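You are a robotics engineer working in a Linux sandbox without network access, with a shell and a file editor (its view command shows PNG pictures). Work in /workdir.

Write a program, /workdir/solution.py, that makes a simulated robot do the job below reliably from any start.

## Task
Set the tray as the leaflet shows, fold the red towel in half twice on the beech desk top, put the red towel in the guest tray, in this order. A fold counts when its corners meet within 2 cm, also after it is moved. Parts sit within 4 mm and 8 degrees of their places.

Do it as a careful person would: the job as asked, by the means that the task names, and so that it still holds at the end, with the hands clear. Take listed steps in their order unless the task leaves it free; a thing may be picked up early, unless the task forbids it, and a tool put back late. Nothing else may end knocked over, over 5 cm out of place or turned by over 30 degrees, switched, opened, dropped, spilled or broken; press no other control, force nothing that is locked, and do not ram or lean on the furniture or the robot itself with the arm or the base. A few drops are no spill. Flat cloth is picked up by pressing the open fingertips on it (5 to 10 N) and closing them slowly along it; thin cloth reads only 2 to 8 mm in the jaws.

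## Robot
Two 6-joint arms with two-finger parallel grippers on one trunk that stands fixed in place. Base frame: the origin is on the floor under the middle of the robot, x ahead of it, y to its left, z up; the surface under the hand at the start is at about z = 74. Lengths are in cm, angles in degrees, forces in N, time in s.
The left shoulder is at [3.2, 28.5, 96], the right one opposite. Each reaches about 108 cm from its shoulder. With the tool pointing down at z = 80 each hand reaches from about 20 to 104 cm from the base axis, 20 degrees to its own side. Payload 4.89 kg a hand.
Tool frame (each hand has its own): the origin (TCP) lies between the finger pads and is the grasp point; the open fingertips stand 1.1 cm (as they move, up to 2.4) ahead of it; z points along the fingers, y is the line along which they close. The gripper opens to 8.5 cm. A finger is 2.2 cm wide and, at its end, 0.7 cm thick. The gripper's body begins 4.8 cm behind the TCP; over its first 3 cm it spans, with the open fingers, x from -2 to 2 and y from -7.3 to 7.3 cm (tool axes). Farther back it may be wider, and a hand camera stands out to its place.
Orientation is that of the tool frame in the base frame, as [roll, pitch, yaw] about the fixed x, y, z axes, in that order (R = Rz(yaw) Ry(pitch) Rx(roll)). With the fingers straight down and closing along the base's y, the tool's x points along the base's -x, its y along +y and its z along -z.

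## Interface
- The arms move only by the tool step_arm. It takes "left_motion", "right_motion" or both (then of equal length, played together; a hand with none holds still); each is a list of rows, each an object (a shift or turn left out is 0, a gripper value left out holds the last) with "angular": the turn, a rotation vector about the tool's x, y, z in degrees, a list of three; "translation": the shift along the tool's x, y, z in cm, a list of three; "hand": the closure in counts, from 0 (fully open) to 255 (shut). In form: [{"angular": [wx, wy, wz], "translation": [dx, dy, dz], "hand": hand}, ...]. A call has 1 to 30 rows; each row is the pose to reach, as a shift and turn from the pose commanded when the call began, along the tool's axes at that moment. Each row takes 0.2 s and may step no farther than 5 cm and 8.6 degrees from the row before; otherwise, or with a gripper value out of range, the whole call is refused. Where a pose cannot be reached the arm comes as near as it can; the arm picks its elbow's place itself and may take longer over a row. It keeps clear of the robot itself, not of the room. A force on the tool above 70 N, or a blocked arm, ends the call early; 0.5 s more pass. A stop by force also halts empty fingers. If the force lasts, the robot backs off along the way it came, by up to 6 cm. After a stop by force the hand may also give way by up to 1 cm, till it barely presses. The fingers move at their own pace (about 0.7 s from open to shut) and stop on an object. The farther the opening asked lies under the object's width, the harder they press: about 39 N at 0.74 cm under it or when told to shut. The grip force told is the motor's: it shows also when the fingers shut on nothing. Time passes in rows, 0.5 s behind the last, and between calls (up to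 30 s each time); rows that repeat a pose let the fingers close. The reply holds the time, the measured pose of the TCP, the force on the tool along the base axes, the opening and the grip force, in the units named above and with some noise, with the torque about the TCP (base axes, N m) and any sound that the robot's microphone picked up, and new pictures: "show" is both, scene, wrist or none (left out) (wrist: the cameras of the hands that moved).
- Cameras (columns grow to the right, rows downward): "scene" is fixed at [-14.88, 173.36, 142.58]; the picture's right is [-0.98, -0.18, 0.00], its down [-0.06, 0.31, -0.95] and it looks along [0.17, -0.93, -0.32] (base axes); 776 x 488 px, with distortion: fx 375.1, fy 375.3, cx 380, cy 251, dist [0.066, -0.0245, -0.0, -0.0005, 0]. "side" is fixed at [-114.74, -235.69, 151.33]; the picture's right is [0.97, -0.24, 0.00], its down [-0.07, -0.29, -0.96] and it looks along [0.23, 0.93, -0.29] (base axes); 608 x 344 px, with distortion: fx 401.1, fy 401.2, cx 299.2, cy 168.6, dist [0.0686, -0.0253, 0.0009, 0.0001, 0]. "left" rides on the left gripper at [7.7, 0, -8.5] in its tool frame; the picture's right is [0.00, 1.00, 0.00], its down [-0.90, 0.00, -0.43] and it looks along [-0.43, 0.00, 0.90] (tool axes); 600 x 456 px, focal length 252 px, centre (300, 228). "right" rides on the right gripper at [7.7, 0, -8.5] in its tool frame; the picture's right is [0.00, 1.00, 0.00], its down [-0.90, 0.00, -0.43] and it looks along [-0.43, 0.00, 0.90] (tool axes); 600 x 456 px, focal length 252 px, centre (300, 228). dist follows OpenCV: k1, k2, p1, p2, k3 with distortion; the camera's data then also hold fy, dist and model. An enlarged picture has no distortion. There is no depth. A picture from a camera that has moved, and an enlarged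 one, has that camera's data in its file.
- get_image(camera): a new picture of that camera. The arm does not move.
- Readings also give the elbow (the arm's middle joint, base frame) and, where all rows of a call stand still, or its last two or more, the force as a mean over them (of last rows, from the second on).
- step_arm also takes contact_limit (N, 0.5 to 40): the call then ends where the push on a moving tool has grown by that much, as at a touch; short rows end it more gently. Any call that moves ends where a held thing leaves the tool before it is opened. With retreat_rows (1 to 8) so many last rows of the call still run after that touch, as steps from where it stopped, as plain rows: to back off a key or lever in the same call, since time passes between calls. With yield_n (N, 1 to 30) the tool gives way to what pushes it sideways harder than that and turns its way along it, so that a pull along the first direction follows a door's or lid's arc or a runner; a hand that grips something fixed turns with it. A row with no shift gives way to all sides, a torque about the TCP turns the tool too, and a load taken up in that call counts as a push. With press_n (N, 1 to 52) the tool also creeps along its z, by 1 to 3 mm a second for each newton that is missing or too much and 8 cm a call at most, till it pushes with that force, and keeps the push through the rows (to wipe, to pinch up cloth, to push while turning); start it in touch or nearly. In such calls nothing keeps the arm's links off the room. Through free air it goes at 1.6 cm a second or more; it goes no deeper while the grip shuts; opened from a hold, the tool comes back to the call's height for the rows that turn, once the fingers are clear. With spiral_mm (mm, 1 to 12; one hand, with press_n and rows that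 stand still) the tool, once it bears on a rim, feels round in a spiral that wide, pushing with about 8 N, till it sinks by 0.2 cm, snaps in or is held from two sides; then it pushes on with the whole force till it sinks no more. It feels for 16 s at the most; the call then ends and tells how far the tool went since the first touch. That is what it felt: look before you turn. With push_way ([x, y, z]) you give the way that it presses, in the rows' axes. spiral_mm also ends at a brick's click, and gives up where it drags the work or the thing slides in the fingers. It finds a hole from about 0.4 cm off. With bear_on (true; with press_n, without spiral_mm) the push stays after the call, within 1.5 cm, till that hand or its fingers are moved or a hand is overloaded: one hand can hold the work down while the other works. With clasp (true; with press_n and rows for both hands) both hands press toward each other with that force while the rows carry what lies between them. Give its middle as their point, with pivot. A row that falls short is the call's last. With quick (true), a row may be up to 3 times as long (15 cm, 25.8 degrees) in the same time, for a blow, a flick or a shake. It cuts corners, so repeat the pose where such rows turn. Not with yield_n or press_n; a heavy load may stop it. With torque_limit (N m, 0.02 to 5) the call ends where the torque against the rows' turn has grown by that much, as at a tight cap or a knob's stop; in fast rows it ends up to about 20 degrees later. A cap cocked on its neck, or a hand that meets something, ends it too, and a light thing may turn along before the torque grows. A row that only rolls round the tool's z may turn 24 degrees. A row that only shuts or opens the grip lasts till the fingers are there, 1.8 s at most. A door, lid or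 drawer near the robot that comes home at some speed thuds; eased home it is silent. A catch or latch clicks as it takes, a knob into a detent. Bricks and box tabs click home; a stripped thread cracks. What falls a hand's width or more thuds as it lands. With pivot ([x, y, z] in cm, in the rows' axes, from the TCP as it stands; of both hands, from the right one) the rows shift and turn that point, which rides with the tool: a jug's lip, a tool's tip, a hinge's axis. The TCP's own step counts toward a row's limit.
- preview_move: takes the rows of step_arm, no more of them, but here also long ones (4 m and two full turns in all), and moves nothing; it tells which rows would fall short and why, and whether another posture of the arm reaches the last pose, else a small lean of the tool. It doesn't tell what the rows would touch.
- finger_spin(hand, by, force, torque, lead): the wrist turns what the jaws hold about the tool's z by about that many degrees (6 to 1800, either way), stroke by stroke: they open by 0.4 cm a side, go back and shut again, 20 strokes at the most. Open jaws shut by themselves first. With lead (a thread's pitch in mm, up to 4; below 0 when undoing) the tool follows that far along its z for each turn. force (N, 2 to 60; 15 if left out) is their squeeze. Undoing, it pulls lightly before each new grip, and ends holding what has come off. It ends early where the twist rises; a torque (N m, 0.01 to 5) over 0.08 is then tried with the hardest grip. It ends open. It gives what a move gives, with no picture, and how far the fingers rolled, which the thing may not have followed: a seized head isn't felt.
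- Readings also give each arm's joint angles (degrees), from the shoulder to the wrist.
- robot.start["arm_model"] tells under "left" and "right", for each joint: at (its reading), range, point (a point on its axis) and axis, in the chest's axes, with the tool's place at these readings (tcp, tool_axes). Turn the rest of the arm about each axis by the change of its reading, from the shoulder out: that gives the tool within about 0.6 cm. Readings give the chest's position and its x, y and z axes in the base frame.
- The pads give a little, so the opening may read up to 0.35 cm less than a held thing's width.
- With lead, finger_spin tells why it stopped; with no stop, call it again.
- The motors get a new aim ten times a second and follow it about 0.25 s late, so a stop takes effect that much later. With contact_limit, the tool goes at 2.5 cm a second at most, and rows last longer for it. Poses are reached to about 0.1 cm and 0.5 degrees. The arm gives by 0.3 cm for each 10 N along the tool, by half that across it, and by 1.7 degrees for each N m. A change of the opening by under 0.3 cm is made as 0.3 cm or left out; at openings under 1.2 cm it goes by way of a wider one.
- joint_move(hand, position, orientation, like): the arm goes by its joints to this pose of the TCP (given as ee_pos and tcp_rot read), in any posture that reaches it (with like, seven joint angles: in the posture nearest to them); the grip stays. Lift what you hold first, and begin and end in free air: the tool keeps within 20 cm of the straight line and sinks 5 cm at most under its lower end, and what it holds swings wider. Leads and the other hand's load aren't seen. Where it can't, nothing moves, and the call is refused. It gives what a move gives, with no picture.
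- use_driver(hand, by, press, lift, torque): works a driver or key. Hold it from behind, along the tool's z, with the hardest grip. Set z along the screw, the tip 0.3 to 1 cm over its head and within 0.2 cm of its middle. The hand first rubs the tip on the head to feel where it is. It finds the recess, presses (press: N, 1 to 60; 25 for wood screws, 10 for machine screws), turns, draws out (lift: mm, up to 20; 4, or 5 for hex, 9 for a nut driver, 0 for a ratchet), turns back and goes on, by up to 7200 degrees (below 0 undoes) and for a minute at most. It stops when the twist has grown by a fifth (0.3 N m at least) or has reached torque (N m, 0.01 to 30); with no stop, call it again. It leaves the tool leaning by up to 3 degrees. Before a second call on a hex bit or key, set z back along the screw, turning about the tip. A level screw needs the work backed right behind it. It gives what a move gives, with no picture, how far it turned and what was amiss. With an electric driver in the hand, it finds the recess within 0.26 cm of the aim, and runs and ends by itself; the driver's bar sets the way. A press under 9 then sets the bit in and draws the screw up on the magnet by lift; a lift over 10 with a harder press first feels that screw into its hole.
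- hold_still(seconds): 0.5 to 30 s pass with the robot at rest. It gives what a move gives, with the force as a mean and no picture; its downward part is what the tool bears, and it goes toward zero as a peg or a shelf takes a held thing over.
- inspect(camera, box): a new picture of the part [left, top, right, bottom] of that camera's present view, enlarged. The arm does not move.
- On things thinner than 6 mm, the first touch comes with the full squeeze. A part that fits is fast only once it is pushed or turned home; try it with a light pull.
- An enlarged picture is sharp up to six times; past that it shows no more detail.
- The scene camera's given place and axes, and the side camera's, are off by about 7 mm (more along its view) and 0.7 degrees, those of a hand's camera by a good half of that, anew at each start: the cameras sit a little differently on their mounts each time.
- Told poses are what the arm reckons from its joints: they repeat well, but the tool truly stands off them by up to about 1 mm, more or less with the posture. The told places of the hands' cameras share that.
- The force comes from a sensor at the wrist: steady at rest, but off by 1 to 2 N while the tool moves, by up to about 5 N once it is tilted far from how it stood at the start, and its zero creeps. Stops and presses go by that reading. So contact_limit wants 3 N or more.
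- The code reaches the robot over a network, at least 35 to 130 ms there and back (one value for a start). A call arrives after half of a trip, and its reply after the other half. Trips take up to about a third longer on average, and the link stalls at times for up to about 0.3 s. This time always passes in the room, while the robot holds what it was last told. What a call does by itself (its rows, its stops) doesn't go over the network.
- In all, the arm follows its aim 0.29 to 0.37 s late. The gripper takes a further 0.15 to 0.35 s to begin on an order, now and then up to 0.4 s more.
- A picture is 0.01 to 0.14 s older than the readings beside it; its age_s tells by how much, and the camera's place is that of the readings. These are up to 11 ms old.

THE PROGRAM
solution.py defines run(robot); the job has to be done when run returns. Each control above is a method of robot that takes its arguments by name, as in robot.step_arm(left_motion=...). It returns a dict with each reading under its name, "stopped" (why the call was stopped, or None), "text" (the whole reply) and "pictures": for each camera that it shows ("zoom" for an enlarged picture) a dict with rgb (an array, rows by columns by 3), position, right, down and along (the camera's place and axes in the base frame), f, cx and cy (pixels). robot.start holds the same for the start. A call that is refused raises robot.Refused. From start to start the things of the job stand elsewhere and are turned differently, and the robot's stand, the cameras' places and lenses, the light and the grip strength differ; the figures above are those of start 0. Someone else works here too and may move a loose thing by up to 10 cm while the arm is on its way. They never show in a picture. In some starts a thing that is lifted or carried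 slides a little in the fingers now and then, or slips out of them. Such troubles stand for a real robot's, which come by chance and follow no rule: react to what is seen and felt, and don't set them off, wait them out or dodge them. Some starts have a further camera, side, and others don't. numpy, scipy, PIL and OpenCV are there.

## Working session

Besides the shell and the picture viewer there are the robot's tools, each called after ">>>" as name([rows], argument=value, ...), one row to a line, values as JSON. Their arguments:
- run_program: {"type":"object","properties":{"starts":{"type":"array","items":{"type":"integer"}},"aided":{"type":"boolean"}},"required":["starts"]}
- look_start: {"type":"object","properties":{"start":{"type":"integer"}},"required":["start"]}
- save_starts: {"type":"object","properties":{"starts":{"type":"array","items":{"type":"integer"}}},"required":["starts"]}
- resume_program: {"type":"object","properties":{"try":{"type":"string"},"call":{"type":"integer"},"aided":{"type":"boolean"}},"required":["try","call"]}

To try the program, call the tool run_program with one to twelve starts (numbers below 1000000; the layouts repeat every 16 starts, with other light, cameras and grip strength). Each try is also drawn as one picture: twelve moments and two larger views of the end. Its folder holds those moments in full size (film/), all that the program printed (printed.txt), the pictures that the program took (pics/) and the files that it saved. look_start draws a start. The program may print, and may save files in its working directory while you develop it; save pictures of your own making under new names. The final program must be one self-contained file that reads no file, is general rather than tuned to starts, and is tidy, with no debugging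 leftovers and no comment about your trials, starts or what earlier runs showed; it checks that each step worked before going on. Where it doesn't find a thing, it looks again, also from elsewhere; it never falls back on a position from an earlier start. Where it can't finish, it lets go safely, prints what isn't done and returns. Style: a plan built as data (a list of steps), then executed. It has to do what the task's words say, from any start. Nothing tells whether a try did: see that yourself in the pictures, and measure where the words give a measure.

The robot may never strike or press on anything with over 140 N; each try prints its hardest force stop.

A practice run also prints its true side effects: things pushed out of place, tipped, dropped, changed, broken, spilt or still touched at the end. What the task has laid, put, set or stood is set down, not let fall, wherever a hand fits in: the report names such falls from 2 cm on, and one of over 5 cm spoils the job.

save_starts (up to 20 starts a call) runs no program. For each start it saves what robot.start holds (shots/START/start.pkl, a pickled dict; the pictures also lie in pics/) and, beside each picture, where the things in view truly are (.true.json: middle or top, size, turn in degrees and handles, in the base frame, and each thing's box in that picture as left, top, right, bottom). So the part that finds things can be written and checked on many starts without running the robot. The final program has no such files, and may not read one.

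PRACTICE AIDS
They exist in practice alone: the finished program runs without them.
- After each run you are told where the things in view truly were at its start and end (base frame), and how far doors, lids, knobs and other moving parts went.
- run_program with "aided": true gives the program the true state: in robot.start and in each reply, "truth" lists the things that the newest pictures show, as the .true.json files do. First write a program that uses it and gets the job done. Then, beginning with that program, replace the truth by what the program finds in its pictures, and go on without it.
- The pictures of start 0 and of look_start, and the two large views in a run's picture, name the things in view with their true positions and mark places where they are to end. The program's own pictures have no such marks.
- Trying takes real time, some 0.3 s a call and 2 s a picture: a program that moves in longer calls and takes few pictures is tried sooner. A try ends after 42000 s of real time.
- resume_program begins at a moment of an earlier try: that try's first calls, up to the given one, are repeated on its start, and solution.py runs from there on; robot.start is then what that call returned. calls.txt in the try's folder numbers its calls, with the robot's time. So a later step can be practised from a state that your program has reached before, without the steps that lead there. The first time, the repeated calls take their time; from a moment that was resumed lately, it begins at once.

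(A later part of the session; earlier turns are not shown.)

>>> run_program(starts=[136,137,138,139,140,141,142,143,144,145,146,147], aided=true)

```text
start 136: the program ran to its end; ended at 412 s after 167 calls; force stops 0; side effects: none; picture: runs/060_start136/film.png
truly, at the start (base frame, cm): clay cup middle [91.0, -14.1, 77.6], turned 164.0 degrees; tea strainer middle [88.6, -4.6, 76.4], turned 30.0 degrees; clay lid middle [71.3, -16.0, 75.5], turned 136.0 degrees; sugar pot middle [73.3, 1.9, 76.8], turned 103.0 degrees; red towel middle [74.4, 28.1, 75.7], its own corners [[67.5, 28.3, 74.1], [70.7, 19.8, 74.1], [87.4, 37.3, 74.1], [75.8, 44.7, 74.1]], 36% lying open; beech desk top top [87.8, -1.0, 74.0], turned -90.0 degrees; guest tray top [74.0, -35.5, 74.5], turned -90.0 degrees; guest tray middle [79.6, -35.5, 75.0], turned -90.0 degrees
truly, at the end (base frame, cm): clay cup middle [92.1, -40.1, 78.1], turned -175.0 degrees; tea strainer middle [92.0, -40.0, 80.1], turned 30.0 degrees; clay lid middle [92.1, -40.0, 83.4], turned 136.0 degrees; sugar pot middle [92.0, -30.5, 77.3], turned 108.0 degrees; red towel middle [73.9, -35.4, 75.2], its own corners [[64.2, -29.5, 75.0], [63.9, -29.4, 74.6], [64.3, -29.4, 75.3], [64.0, -29.6, 75.2]], 25% lying open; beech desk top top [87.8, -1.0, 74.0], turned -90.0 degrees; guest tray top [74.0, -35.5, 74.5], turned -90.0 degrees; guest tray middle [79.6, -35.5, 75.0], turned -90.0 degrees

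start 137: the program ran to its end; ended at 1074 s after 444 calls; force stops 0; side effects: none; picture: runs/060_start137/film.png
truly, at the start (base frame, cm): clay cup middle [91.6, -14.2, 77.6], turned 56.0 degrees; tea strainer middle [82.6, -15.1, 76.4], turned -84.0 degrees; clay lid middle [78.0, -4.6, 75.5], turned -129.0 degrees; sugar pot middle [77.2, -24.0, 76.8], turned -35.0 degrees; red towel middle [81.0, 28.9, 75.7], its own corners [[74.4, 28.2, 74.1], [77.7, 18.9, 74.1], [90.4, 40.5, 74.1], [75.4, 32.6, 74.9]], 30% lying open; beech desk top top [87.8, -6.0, 74.0], turned -90.0 degrees; guest tray top [74.0, -40.5, 74.5], turned -90.0 degrees; guest tray middle [79.6, -40.5, 75.0], turned -90.0 degrees
truly, at the end (base frame, cm): clay cup middle [92.2, -45.0, 78.1], turned 56.0 degrees; tea strainer middle [92.1, -44.9, 80.1], turned -83.0 degrees; clay lid middle [92.1, -44.9, 83.4], turned -129.0 degrees; sugar pot middle [92.0, -35.4, 77.3], turned -30.0 degrees; red towel middle [73.6, 24.4, 75.9], its own corners [[74.7, 31.9, 74.1], [73.5, 15.0, 74.1], [70.5, 27.2, 74.1], [67.3, 30.3, 75.8]], 20% lying open; beech desk top top [87.8, -6.0, 74.0], turned -90.0 degrees; guest tray top [74.0, -40.5, 74.5], turned -90.0 degrees; guest tray middle [79.6, -40.5, 75.0], turned -90.0 degrees
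setback in 'fold it in half again': the towel does not lie as it should
setback in 'spread the towel out': the towel is not in the right hand
setback in 'lay it in the tray': the towel does not lie as it should
setback in 'spread the towel out': the towel is still bunched up
stopped instead of spreading again

start 138: the program ran to its end; ended at 452 s after 180 calls; force stops 0; side effects: none; picture: runs/060_start138/film.png
truly, at the start (base frame, cm): clay cup middle [79.5, -14.2, 77.6], turned -123.0 degrees; tea strainer middle [90.8, -11.9, 76.4], turned -154.0 degrees; clay lid middle [67.1, -9.8, 75.5], turned 21.0 degrees; sugar pot middle [75.7, -23.7, 76.8], turned 76.0 degrees; red towel middle [81.2, 21.5, 75.9], its own corners [[73.9, 20.5, 74.2], [78.0, 11.7, 74.1], [95.3, 33.2, 74.1], [76.6, 25.1, 74.6]], 32% lying open; beech desk top top [87.8, -6.0, 74.0], turned -90.0 degrees; guest tray top [74.0, -40.5, 74.5], turned -90.0 degrees; guest tray middle [79.6, -40.5, 75.0], turned -90.0 degrees
truly, at the end (base frame, cm): clay cup middle [91.9, -45.3, 78.1], turned -123.0 degrees; tea strainer middle [91.8, -45.5, 80.1], turned -154.0 degrees; clay lid middle [91.8, -45.6, 83.4], turned 21.0 degrees; sugar pot middle [91.9, -35.7, 77.3], turned 82.0 degrees; red towel middle [73.1, -40.5, 75.1], its own corners [[63.2, -34.8, 74.8], [63.1, -34.6, 74.6], [63.5, -34.3, 75.4], [63.6, -34.3, 74.8]], 26% lying open; beech desk top top [87.8, -6.0, 74.0], turned -90.0 degrees; guest tray top [73.8, -40.7, 74.5], turned -90.0 degrees; guest tray middle [79.4, -40.7, 75.0], turned -90.0 degrees

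start 139: the program ran to its end; ended at 1164 s after 445 calls; force stops 0; side effects: none; picture: runs/060_start139/film.png
truly, at the start (base frame, cm): clay cup middle [89.7, -11.1, 77.6], turned -20.0 degrees; tea strainer middle [78.2, -8.1, 76.4], turned -60.0 degrees; clay lid middle [66.5, -16.9, 75.5], turned -71.0 degrees; sugar pot middle [65.6, -7.7, 76.8], turned 142.0 degrees; red towel middle [77.0, 30.9, 75.8], its own corners [[67.3, 29.2, 74.1], [77.1, 22.4, 74.1], [82.1, 42.1, 74.1], [67.9, 35.4, 75.8]], 29% lying open; beech desk top top [87.8, -1.0, 74.0], turned -90.0 degrees; guest tray top [74.0, -35.5, 74.5], turned -90.0 degrees; guest tray middle [79.6, -35.5, 75.0], turned -90.0 degrees
truly, at the end (base frame, cm): clay cup middle [92.1, -39.9, 78.1], turned -20.0 degrees; tea strainer middle [92.0, -40.0, 80.1], turned -60.0 degrees; clay lid middle [92.1, -40.0, 83.4], turned -31.0 degrees; sugar pot middle [92.0, -30.4, 77.3], turned 147.0 degrees; red towel middle [60.8, 11.0, 73.9], its own corners [[54.9, -9.0, 71.5], [55.5, -7.9, 74.8], [55.4, 30.6, 74.2], [54.9, 29.8, 70.0]], 48% lying open; beech desk top top [87.8, -1.0, 74.0], turned -90.0 degrees; guest tray top [74.0, -35.5, 74.5], turned -90.0 degrees
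setback in 'lay it in the tray': the jaws did not close on all layers of the towel
setback in 'lay it in the tray': the jaws did not close on all layers of the towel
setback in 'spread the towel out': the towel is still bunched up
setback in 'spread the towel out': the towel is not in the left hand
setback in 'fold it in half': the towel does not lie as it should
stopped instead of spreading again

start 140: the program ran to its end; ended at 990 s after 390 calls; force stops 0; side effects: none; picture: runs/060_start140/film.png
truly, at the start (base frame, cm): clay cup middle [82.0, -17.1, 77.6], turned -37.0 degrees; tea strainer middle [90.6, -7.4, 76.4], turned -94.0 degrees; clay lid middle [72.0, -10.8, 75.5], turned 74.0 degrees; sugar pot middle [64.0, -23.6, 76.8], turned -155.0 degrees; red towel middle [78.2, 21.3, 76.1], its own corners [[72.0, 18.8, 74.1], [78.0, 11.3, 74.1], [82.8, 35.0, 74.1], [69.2, 23.8, 74.1]], 29% lying open; beech desk top top [87.8, -6.0, 74.0], turned -90.0 degrees; guest tray top [74.0, -40.5, 74.5], turned -90.0 degrees; guest tray middle [79.6, -40.5, 75.0], turned -90.0 degrees
truly, at the end (base frame, cm): clay cup middle [92.1, -45.0, 78.1], turned -37.0 degrees; tea strainer middle [92.1, -45.0, 80.1], turned -94.0 degrees; clay lid middle [92.2, -44.9, 83.4], turned 74.0 degrees; sugar pot middle [92.0, -35.5, 77.3], turned -149.0 degrees; red towel middle [73.5, -41.0, 75.0], its own corners [[63.5, -34.9, 74.9], [63.5, -34.4, 74.6], [64.4, -35.3, 76.4], [64.3, -34.9, 75.3]], 25% lying open; beech desk top top [87.8, -6.0, 74.0], turned -90.0 degrees; guest tray top [74.0, -40.5, 74.5], turned -90.0 degrees; guest tray middle [79.6, -40.5, 75.0], turned -90.0 degrees
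setback in 'lay it in the tray': the towel does not lie as it should

start 141: the program ran to its end; ended at 1471 s after 573 calls; force stops 0; side effects: none; picture: runs/060_start141/film.png
truly, at the start (base frame, cm): clay cup middle [84.1, -1.3, 77.6], turned 124.0 degrees; tea strainer middle [72.6, 2.6, 76.4], turned -61.0 degrees; clay lid middle [72.5, -18.4, 75.5], turned 6.0 degrees; sugar pot middle [83.2, -11.5, 76.8], turned 102.0 degrees; red towel middle [77.0, 26.1, 75.9], its own corners [[69.7, 25.3, 74.3], [73.7, 16.1, 74.1], [89.7, 36.4, 74.1], [72.5, 31.1, 74.7]], 31% lying open; beech desk top top [87.8, -1.0, 74.0], turned -90.0 degrees; guest tray top [74.0, -35.5, 74.5], turned -90.0 degrees; guest tray middle [79.6, -35.5, 75.0], turned -90.0 degrees
truly, at the end (base frame, cm): clay cup middle [92.2, -40.0, 78.1], turned 104.0 degrees; tea strainer middle [92.1, -40.1, 80.1], turned -61.0 degrees; clay lid middle [92.2, -40.1, 83.4], turned 6.0 degrees; sugar pot middle [92.0, -30.5, 77.3], turned 107.0 degrees; red towel middle [62.3, 10.6, 74.4], its own corners [[55.8, -8.5, 75.4], [59.0, -5.1, 74.8], [55.0, 30.0, 72.9], [56.3, 30.0, 74.8]], 50% lying open; beech desk top top [87.8, -1.0, 74.0], turned -90.0 degrees; guest tray top [74.0, -35.5, 74.5], turned -90.0 degrees
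setback in 'fold it in half': the towel does not lie as it should
setback in 'fold it in half again': the jaws did not close on all layers of the towel
setback in 'fold it in half': the towel does not lie as it should
setback in 'fold it in half': the towel does not lie as it should
stopped instead of spreading again

start 142: the program ran to its end; ended at 436 s after 172 calls; force stops 0; side effects: none; picture: runs/060_start142/film.png
truly, at the start (base frame, cm): clay cup middle [64.3, -3.0, 77.6], turned -98.0 degrees; tea strainer middle [69.6, -14.8, 76.4], turned -72.0 degrees; clay lid middle [80.1, -14.7, 75.5], turned 71.0 degrees; sugar pot middle [91.7, -22.9, 76.8], turned 68.0 degrees; red towel middle [79.4, 18.7, 76.2], its own corners [[73.5, 21.7, 74.1], [75.7, 12.5, 74.1], [92.3, 24.3, 74.1], [73.7, 23.8, 74.1]], 26% lying open; beech desk top top [87.8, -6.0, 74.0], turned -90.0 degrees; guest tray top [74.0, -40.5, 74.5], turned -90.0 degrees; guest tray middle [79.6, -40.5, 75.0], turned -90.0 degrees
truly, at the end (base frame, cm): clay cup middle [92.0, -45.1, 78.1], turned -98.0 degrees; tea strainer middle [92.0, -45.2, 80.1], turned -72.0 degrees; clay lid middle [92.1, -45.2, 83.4], turned 72.0 degrees; sugar pot middle [92.0, -35.5, 77.3], turned 74.0 degrees; red towel middle [74.1, -40.9, 75.2], its own corners [[64.5, -34.4, 74.6], [64.6, -35.1, 74.8], [64.4, -34.5, 74.9], [64.6, -34.6, 75.6]], 25% lying open; beech desk top top [87.8, -6.0, 74.0], turned -90.0 degrees; guest tray top [74.0, -40.5, 74.5], turned -90.0 degrees; guest tray middle [79.6, -40.5, 75.0], turned -90.0 degrees

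start 143: the program ran to its end; ended at 1331 s after 513 calls; force stops 0; side effects: none; picture: runs/060_start143/film.png
truly, at the start (base frame, cm): clay cup middle [91.0, -3.0, 77.6], turned -171.0 degrees; tea strainer middle [77.9, -11.0, 76.4], turned -62.0 degrees; clay lid middle [81.6, 0.2, 75.5], turned 166.0 degrees; sugar pot middle [86.2, -14.9, 76.8], turned 110.0 degrees; red towel middle [87.2, 31.9, 75.6], its own corners [[81.0, 31.4, 74.8], [84.6, 22.3, 74.1], [100.3, 44.0, 74.1], [87.1, 48.8, 74.1]], 37% lying open; guest tray top [79.0, -30.5, 74.5], turned -90.0 degrees
truly, at the end (base frame, cm): clay cup middle [97.1, -35.0, 78.1], turned -171.0 degrees; tea strainer middle [97.1, -34.9, 80.1], turned -62.0 degrees; clay lid middle [97.2, -34.9, 83.4], turned 165.0 degrees; sugar pot middle [97.0, -25.5, 77.3], turned 119.0 degrees; red towel middle [79.0, -30.3, 75.1], its own corners [[69.7, -24.4, 75.5], [71.8, -25.8, 74.9], [69.0, -24.3, 74.8], [68.9, -23.8, 74.6]], 26% lying open; beech desk top top [92.8, 4.0, 74.0], turned -90.0 degrees; guest tray top [79.0, -30.5, 74.5], turned -90.0 degrees; guest tray middle [84.6, -30.5, 75.0], turned -90.0 degrees
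setback in 'fold it in half again': the towel does not lie as it should
setback in 'fold it in half again': the towel does not lie as it should
setback in 'spread the towel out': the towel is still bunched up
setback in 'lay it in the tray': the towel does not lie as it should
stopped instead of spreading again

start 144: the program ran to its end; ended at 792 s after 317 calls; force stops 0; side effects: none; picture: runs/060_start144/film.png
truly, at the start (base frame, cm): clay cup middle [91.3, -11.0, 77.6], turned -79.0 degrees; tea strainer middle [79.3, -21.8, 76.4], turned -10.0 degrees; clay lid middle [60.8, -13.8, 75.5], turned -113.0 degrees; sugar pot middle [68.9, -14.8, 76.8], turned -89.0 degrees; red towel middle [72.8, 24.8, 75.5], its own corners [[66.2, 23.9, 74.1], [69.5, 15.1, 74.1], [86.0, 35.7, 74.1], [71.0, 42.4, 74.1]], 42% lying open; beech desk top top [87.8, -6.0, 74.0], turned -90.0 degrees; guest tray top [74.0, -40.5, 74.5], turned -90.0 degrees; guest tray middle [79.6, -40.5, 75.0], turned -90.0 degrees
truly, at the end (base frame, cm): clay cup middle [92.0, -45.0, 78.1], turned -79.0 degrees; tea strainer middle [91.9, -45.1, 80.1], turned -10.0 degrees; clay lid middle [91.8, -45.1, 83.4], turned -113.0 degrees; sugar pot middle [92.0, -35.5, 77.3], turned -83.0 degrees; red towel middle [73.7, -40.8, 75.2], its own corners [[64.1, -35.0, 75.8], [64.3, -34.8, 75.9], [64.0, -34.7, 75.8], [63.8, -35.3, 75.8]], 26% lying open; beech desk top top [87.8, -6.0, 74.0], turned -90.0 degrees; guest tray top [74.0, -40.5, 74.5], turned -90.0 degrees; guest tray middle [79.6, -40.5, 75.0], turned -90.0 degrees
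setback in 'lay it in the tray': the towel does not lie as it should

start 145: the program ran to its end; ended at 445 s after 183 calls; force stops 0; side effects: none; picture: runs/060_start145/film.png
truly, at the start (base frame, cm): clay cup middle [71.5, -27.1, 77.6], turned 155.0 degrees; tea strainer middle [82.7, -26.6, 76.4], turned -173.0 degrees; clay lid middle [64.7, -17.9, 75.5], turned 22.0 degrees; sugar pot middle [87.7, -17.8, 76.8], turned -62.0 degrees; red towel middle [80.9, 11.9, 75.8], its own corners [[72.4, 11.2, 75.2], [78.4, 2.6, 74.1], [93.9, 21.8, 74.1], [77.5, 28.7, 74.1]], 42% lying open; beech desk top top [87.8, -11.0, 74.0], turned -90.0 degrees; guest tray top [74.0, -45.5, 74.5], turned -90.0 degrees; guest tray middle [79.6, -45.5, 75.0], turned -90.0 degrees
truly, at the end (base frame, cm): clay cup middle [92.1, -50.0, 78.1], turned 156.0 degrees; tea strainer middle [92.1, -49.9, 80.1], turned -165.0 degrees; clay lid middle [92.1, -49.8, 83.4], turned 22.0 degrees; sugar pot middle [92.1, -40.4, 77.3], turned -57.0 degrees; red towel middle [73.6, -45.9, 74.9], its own corners [[64.2, -39.6, 74.8], [64.3, -40.1, 74.6], [64.2, -39.2, 75.1], [64.0, -39.3, 75.0]], 26% lying open; beech desk top top [87.8, -11.0, 74.0], turned -90.0 degrees; guest tray top [74.0, -45.5, 74.5], turned -90.0 degrees; guest tray middle [79.6, -45.5, 75.0], turned -90.0 degrees
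once more: the tea strainer is not between the fingers

start 146: the program ran to its end; ended at 1092 s after 448 calls; force stops 0; side effects: none; picture: runs/060_start146/film.png
truly, at the start (base frame, cm): clay cup middle [92.0, -15.7, 77.6], turned 84.0 degrees; tea strainer middle [73.7, -0.6, 76.4], turned 70.0 degrees; clay lid middle [74.0, -18.0, 75.5], turned 50.0 degrees; sugar pot middle [88.1, -7.7, 76.8], turned 123.0 degrees; red towel middle [75.7, 28.5, 75.7], its own corners [[67.7, 24.5, 74.1], [75.7, 18.7, 74.1], [79.2, 41.4, 74.1], [66.3, 33.5, 74.1]], 32% lying open; beech desk top top [87.8, -1.0, 74.0], turned -90.0 degrees; guest tray top [74.0, -35.5, 74.5], turned -90.0 degrees; guest tray middle [79.6, -35.5, 75.0], turned -90.0 degrees
truly, at the end (base frame, cm): clay cup middle [92.2, -40.0, 78.1], turned 94.0 degrees; tea strainer middle [92.2, -40.0, 80.1], turned 70.0 degrees; clay lid middle [92.3, -40.0, 83.4], turned 51.0 degrees; sugar pot middle [92.0, -30.5, 77.3], turned 128.0 degrees; red towel middle [74.1, -35.9, 74.9], its own corners [[64.3, -29.7, 74.8], [64.4, -29.9, 74.6], [64.5, -29.9, 75.9], [64.3, -29.8, 74.9]], 25% lying open; beech desk top top [87.8, -1.0, 74.0], turned -90.0 degrees; guest tray top [74.0, -35.5, 74.5], turned -90.0 degrees; guest tray middle [79.6, -35.5, 75.0], turned -90.0 degrees
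setback in 'lay it in the tray': the towel does not lie as it should
setback in 'lay it in the tray': the towel does not lie as it should

start 147: the program ran to its end; ended at 999 s after 388 calls; force stops 0; side effects: none; picture: runs/060_start147/film.png
truly, at the start (base frame, cm): clay cup middle [82.2, -17.9, 77.6], turned -1.0 degrees; tea strainer middle [72.3, -5.4, 76.4], turned -6.0 degrees; clay lid middle [65.8, -24.4, 75.5], turned 88.0 degrees; sugar pot middle [87.5, -24.9, 76.8], turned 178.0 degrees; red towel middle [78.2, 27.7, 75.8], its own corners [[70.7, 29.1, 74.1], [73.6, 19.3, 74.1], [90.2, 36.5, 74.1], [80.0, 42.7, 74.2]], 33% lying open; beech desk top top [87.8, -6.0, 74.0], turned -90.0 degrees; guest tray top [74.0, -40.5, 74.5], turned -90.0 degrees; guest tray middle [79.6, -40.5, 75.0], turned -90.0 degrees
truly, at the end (base frame, cm): clay cup middle [92.1, -45.0, 78.1], turned -2.0 degrees; tea strainer middle [92.1, -44.9, 80.1], turned -6.0 degrees; clay lid middle [92.2, -44.9, 83.4], turned 88.0 degrees; sugar pot middle [92.0, -35.5, 77.3], turned -170.0 degrees; red towel middle [73.7, -40.7, 75.0], its own corners [[63.6, -34.9, 74.8], [63.6, -34.6, 74.6], [64.3, -34.5, 75.7], [64.4, -34.9, 74.9]], 26% lying open; beech desk top top [87.8, -6.0, 74.0], turned -90.0 degrees; guest tray top [74.0, -40.5, 74.5], turned -90.0 degrees; guest tray middle [79.6, -40.5, 75.0], turned -90.0 degrees
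setback in 'lay it in the tray': the towel does not lie as it should
setback in 'spread the towel out': the towel is still bunched up
```

```bash
cd /workdir; ls; ls src; wc -l src/*; python dev/q3.py 060
```

```text
build.py
dev
mont.py
pics
runs
shots
solution.py
src
start0
truths.py
view
a_head.py
b_motion.py
c_vision.py
d_bench.py
e_tray.py
f_cloth.py
g_towel.py
h_plan.py
   27 src/a_head.py
  195 src/b_motion.py
  312 src/c_vision.py
  138 src/d_bench.py
  299 src/e_tray.py
  165 src/f_cloth.py
  597 src/g_towel.py
   74 src/h_plan.py
 1807 total
136 grip -2.2 -2.6 F1 drag(-0.1,-1.0) t-b L(-0.1,+0.3) R(-0.0,+0.0) [13.5 13.4 39.8 39.].63 sc0.67 | F2 1.5 (+0.1,+0.0)(+0.2,-0.1)(-0.0,-0.1) [13.7 13.5 19.5 19.3].67 | END 0.8 (+0.3,-0.1)(+0.1,-0.2)(+0.4,+0.0) [19.7 19. 14.3 13.9].62
137 grip -2.5 -2.4 F1 drag(-0.6,-0.6) t-b L(+0.1,+0.1) R(+0.0,-0.2) [13.2 13. 39.5 39.].62 sc1.01 | F2 2.2 (+0.0,-0.3)(-0.1,+0.3)(-0.3,+0.5) [14. 13.5 19. 19.1].61 SETBACK(fold it in half agai: the towel does not lie as it should) SETBACK(spread the towel out: the towel is not in the right hand)
   grip -2.2 -1.6 F1 drag(-0.1,+0.0) t-b L(+0.3,+0.4) R(+0.5,+0.2) [13.3 13. 39.1 39.3].62 sc0.36 | F2 2.3 (+0.4,+0.2)(-0.0,-0.1)(-0.2,+0.2) [14. 13.3 19. 18.8].61 | END 1.2 (+0.4,-0.7)(+0.2,-0.6)(+0.6,-0.4) [19.5 18.5 14.8 14.7].55 SETBACK(lay it in the tray: the towel does not lie as it should) SETBACK(spread the towel out: the towel is still bunched up)
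138 grip -2.7 -2.3 F1 drag(-0.7,-0.8) t-b L(-0.1,-0.3) R(+0.1,-0.3) [13.5 13.5 39.6 39.2].62 sc0.65 | F2 1.5 (+0.1,-0.2)(-0.6,+0.4)(-0.6,-0.2) [13.5 13.5 19. 18.8].60 | END 0.9 (+0.1,-0.2)(+0.5,+0.3)(+0.4,+0.3) [20.1 19.4 14.5 13.9].57
139 grip -2.5 -2.1 F1 drag(-1.0,-0.1) t-b L(+0.8,-0.6) R(+0.9,+0.0) [13.5 13.5 40.3 39.3].63 sc0.16 sc0.32 sc0.44 | F2 1.5 (+0.9,-0.5)(+0.1,+0.1)(-0.4,-0.4) [14. 14.2 19.4 19.2].60 SETBACK(lay it in the tray: the jaws did not close on all layers of) | END 1.4 (+1.0,-0.5)(+0.2,+0.1)(-0.3,-0.4) [14.1 14.3 19.5 19.5].60 SETBACK(lay it in the tray: the jaws did not close on all layers of) SETBACK(spread the towel out: the towel is still bunched up) SETBACK(spread the towel out: the towel is not in the left hand)
   grip -2.2 -1.9 F1 drag(-2.5,-1.2) t-b L(+2.9,+0.8) R(+1.7,+1.1) [12.1 12. 39.6 39.3].65 SETBACK(fold it in half: the towel does not lie as it should)
140 grip -1.4 -1.9 F1 drag(-0.2,-0.7) t-b L(+1.1,+0.4) R(+1.1,+0.6) [13.8 13.2 40. 39.3].59 sc0.27 sc0.35 sc0.39 | F2 3.2 (+0.9,+0.7)(-0.2,+1.1)(-0.8,+1.6) [14. 14.8 18.4 19.2].59 | END 2.6 (+0.5,-0.7)(+0.9,+0.5)(+1.5,+1.2) [20. 17.1 14.4 15.1].40 SETBACK(lay it in the tray: the towel does not lie as it should)
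   grip -2.6 -2.2 F1 drag(-0.7,-0.1) t-b L(+0.1,-0.3) R(+0.1,+0.1) [13.1 13.3 39.5 39.].59 sc0.47 | F2 3.1 (+0.2,+0.0)(-0.2,+0.9)(+1.6,+0.6) [13.6 13.2 19.2 18.8].62 | END 2.2 (+0.0,-0.5)(+0.8,-0.5)(+0.9,-0.9) [20. 19.5 14.2 15.].59
141 grip -2.4 -2.3 F1 drag(-0.4,-0.3) t-b L(-0.1,-0.5) R(-0.3,-0.3) [13.5 13.5 39.8 39.5].62 SETBACK(fold it in half: the towel does not lie as it should)
   grip -1.9 -2.1 F1 drag(-0.3,-1.7) t-b L(-1.6,+1.1) R(+2.1,-0.5) [13.3 13. 40.2 39.8].60 SETBACK(fold it in half agai: the jaws did not close on all layers of) | F2 38.8 (+2.2,-0.4)(+1.7,+38.3)(+3.6,+36.8) [13. 12.2 39.4 38.9].60
   grip -2.1 -2.3 F1 drag(-1.2,-1.3) t-b L(+1.2,-0.2) R(-1.1,-2.3) [13.3 12.5 40.5 39.3].60 SETBACK(fold it in half: the towel does not lie as it should)
   grip -1.5 -2.0 F1 drag(-0.9,+0.4) t-b L(+1.6,+0.0) R(-3.2,-3.4) [13.7 12.6 40.7 39.].58 SETBACK(fold it in half: the towel does not lie as it should)
142 grip -2.5 -2.3 F1 drag(-0.8,-0.1) t-b L(+0.1,+0.2) R(+0.2,+0.3) [12.9 13.2 39.7 39.1].61 sc1.04 | F2 1.5 (+0.2,+0.3)(-0.3,-0.1)(-0.2,-0.3) [14.3 13.7 19.5 19.3].64 | END 1.0 (+0.1,-0.7)(-0.1,-0.1)(+0.1,-0.2) [19.8 19. 14.7 15.].61
143 grip -2.4 -2.7 F1 drag(-0.5,-0.1) t-b L(-0.1,-0.2) R(-0.4,+0.4) [13.5 13.1 40. 39.3].65 sc0.4 | F2 2.2 (-0.4,+0.2)(-1.5,+1.2)(-1.4,-0.5) [13.6 14.5 19.2 18.8].60 SETBACK(fold it in half agai: the towel does not lie as it should)
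   grip -2.3 -2.5 F1 drag(-0.7,-0.3) t-b L(+0.3,+0.0) R(+0.3,+0.1) [13.5 13.3 39.6 38.9].65 sc0.29 sc0.24 sc0.51 | F2 1.1 (+0.3,-0.1)(-0.4,-0.2)(-0.6,-0.4) [14. 14.3 18.3 19.].57 SETBACK(fold it in half agai: the towel does not lie as it should) SETBACK(spread the towel out: the towel is still bunched up)
   grip -0.6 -2.6 F1 drag(-0.3,-0.3) t-b L(+1.6,-2.3) R(+0.3,+0.5) [13.2 13.3 39.6 39.].65 sc0.99 | F2 3.2 (+0.4,+0.1)(+1.6,+2.6)(+0.5,+0.1) [14. 13.5 19.5 19.].63 | END 3.5 (+0.1,-0.5)(+2.9,-2.0)(+0.8,-0.6) [20. 18.4 14.7 14.6].60 SETBACK(lay it in the tray: the towel does not lie as it should)
144 grip -2.2 -2.5 F1 drag(-0.6,-0.6) t-b L(+0.6,-0.2) R(-0.1,+0.3) [13. 12.8 39.5 39.3].62 sc0.68 | F2 3.3 (-0.2,+0.2)(-0.2,+0.6)(-0.5,+0.5) [14. 13.5 19. 18.8].65 | END 2.1 (+0.2,-0.5)(+0.5,-0.5)(+0.9,-0.5) [19.6 18.7 14.5 13.9].62 SETBACK(lay it in the tray: the towel does not lie as it should)
   grip -2.3 -2.5 F1 drag(-1.3,-0.9) t-b L(+0.3,+0.1) R(+0.4,+0.4) [13.2 13. 39.6 38.8].60 sc0.96 | F2 2.0 (+0.4,+0.1)(+0.0,+0.3)(-0.3,+0.4) [13.7 13.2 19.3 19.].65 | END 0.7 (-0.2,-0.6)(+0.1,-0.3)(+0.3,-0.1) [19.7 18.8 14.1 13.8].62
145 grip -2.4 -2.6 F1 drag(-0.7,-0.1) t-b L(+0.2,-0.2) R(-0.5,+0.5) [13.3 13. 39.5 39.].61 sc0.38 | F2 1.3 (-0.4,+0.1)(-0.7,-0.3)(-0.6,-0.4) [13.8 14. 19. 19.2].62 | END 1.0 (-0.1,+0.5)(-0.3,+0.8)(-0.1,+0.9) [19.8 19.3 14.2 15.8].60
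146 grip -1.9 -2.1 F1 drag(-0.1,-0.7) t-b L(+0.2,-0.1) R(+0.1,-0.2) [13.7 13.3 39.8 39.3].64 sc0.55 | F2 2.1 (+0.1,-0.2)(+0.1,-0.4)(+0.3,-0.9) [13.8 13.3 19.4 19.2].63 | END 1.2 (-0.1,-0.1)(-0.3,-0.6)(-0.2,-0.4) [19.8 17.9 14.1 13.9].58 SETBACK(lay it in the tray: the towel does not lie as it should)
   grip -2.1 -2.2 F1 drag(-0.0,-0.4) t-b L(+0.2,+0.0) R(+0.1,+0.2) [13.5 13.3 40. 39.5].65 sc0.48 | F2 1.6 (+0.1,+0.3)(+0.1,+0.0)(+0.0,-0.4) [13.4 13.4 19.5 19.5].63 | END 1.0 (+0.3,-0.1)(+0.1,-0.3)(+0.1,+0.0) [19.8 18.5 14. 13.7].60 SETBACK(lay it in the tray: the towel does not lie as it should)
   grip -2.1 -2.1 F1 drag(-0.9,+0.2) t-b L(+0.1,-0.1) R(-0.2,-0.1) [13.3 13.5 39.9 39.5].64 sc0.44 | F2 1.9 (-0.2,-0.1)(-0.3,+0.0)(-0.2,-0.2) [13.5 13.4 19. 19.1].63 | END 1.3 (-0.1,+0.2)(-0.1,+0.1)(+0.1,+0.0) [19.8 19.5 14.3 13.8].62
147 grip -2.1 -2.4 F1 drag(-0.1,-0.6) t-b L(+0.2,-0.4) R(+0.5,+0.0) [13.1 13.1 40. 39.3].63 sc0.44 | F2 3.8 (+0.5,+0.0)(+0.1,+0.9)(+0.6,+1.3) [14.1 13.3 19.5 19.].62 | END 2.8 (+0.1,-0.7)(+1.1,-0.3)(+1.8,-0.9) [20. 17.8 14.6 14.3].57 SETBACK(lay it in the tray: the towel does not lie as it should) SETBACK(spread the towel out: the towel is still bunched up)
   grip -1.8 -2.1 F1 drag(-0.4,-0.1) t-b L(+0.9,-0.3) R(-0.1,+0.3) [12.7 13.5 40. 39.3].60 sc0.52 | F2 1.6 (+0.1,-0.1)(-0.2,+0.7)(-0.5,+0.3) [13.8 13.7 19.3 19.1].64 | END 1.3 (+0.0,-0.3)(+0.8,-0.3)(+0.7,+0.1) [19.8 19.5 14.1 13.9].60
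F2 median Rt,Lt,Lb - Rb [+0.2 +0.0 -0.1 +0.3 -0.2 -0.0] sd [+0.6 +0.3 +0.7 +8.3 +1.0 +8.0]
END median Rt,Lt,Lb - Rb [+0.1 -0.5 +0.2 -0.3 +0.4 -0.1] sd [+0.3 +0.3 +0.8 +0.6 +0.6 +0.6]
drag [-2.5 -1.2 -0.5 -0.1 +0.4]
```

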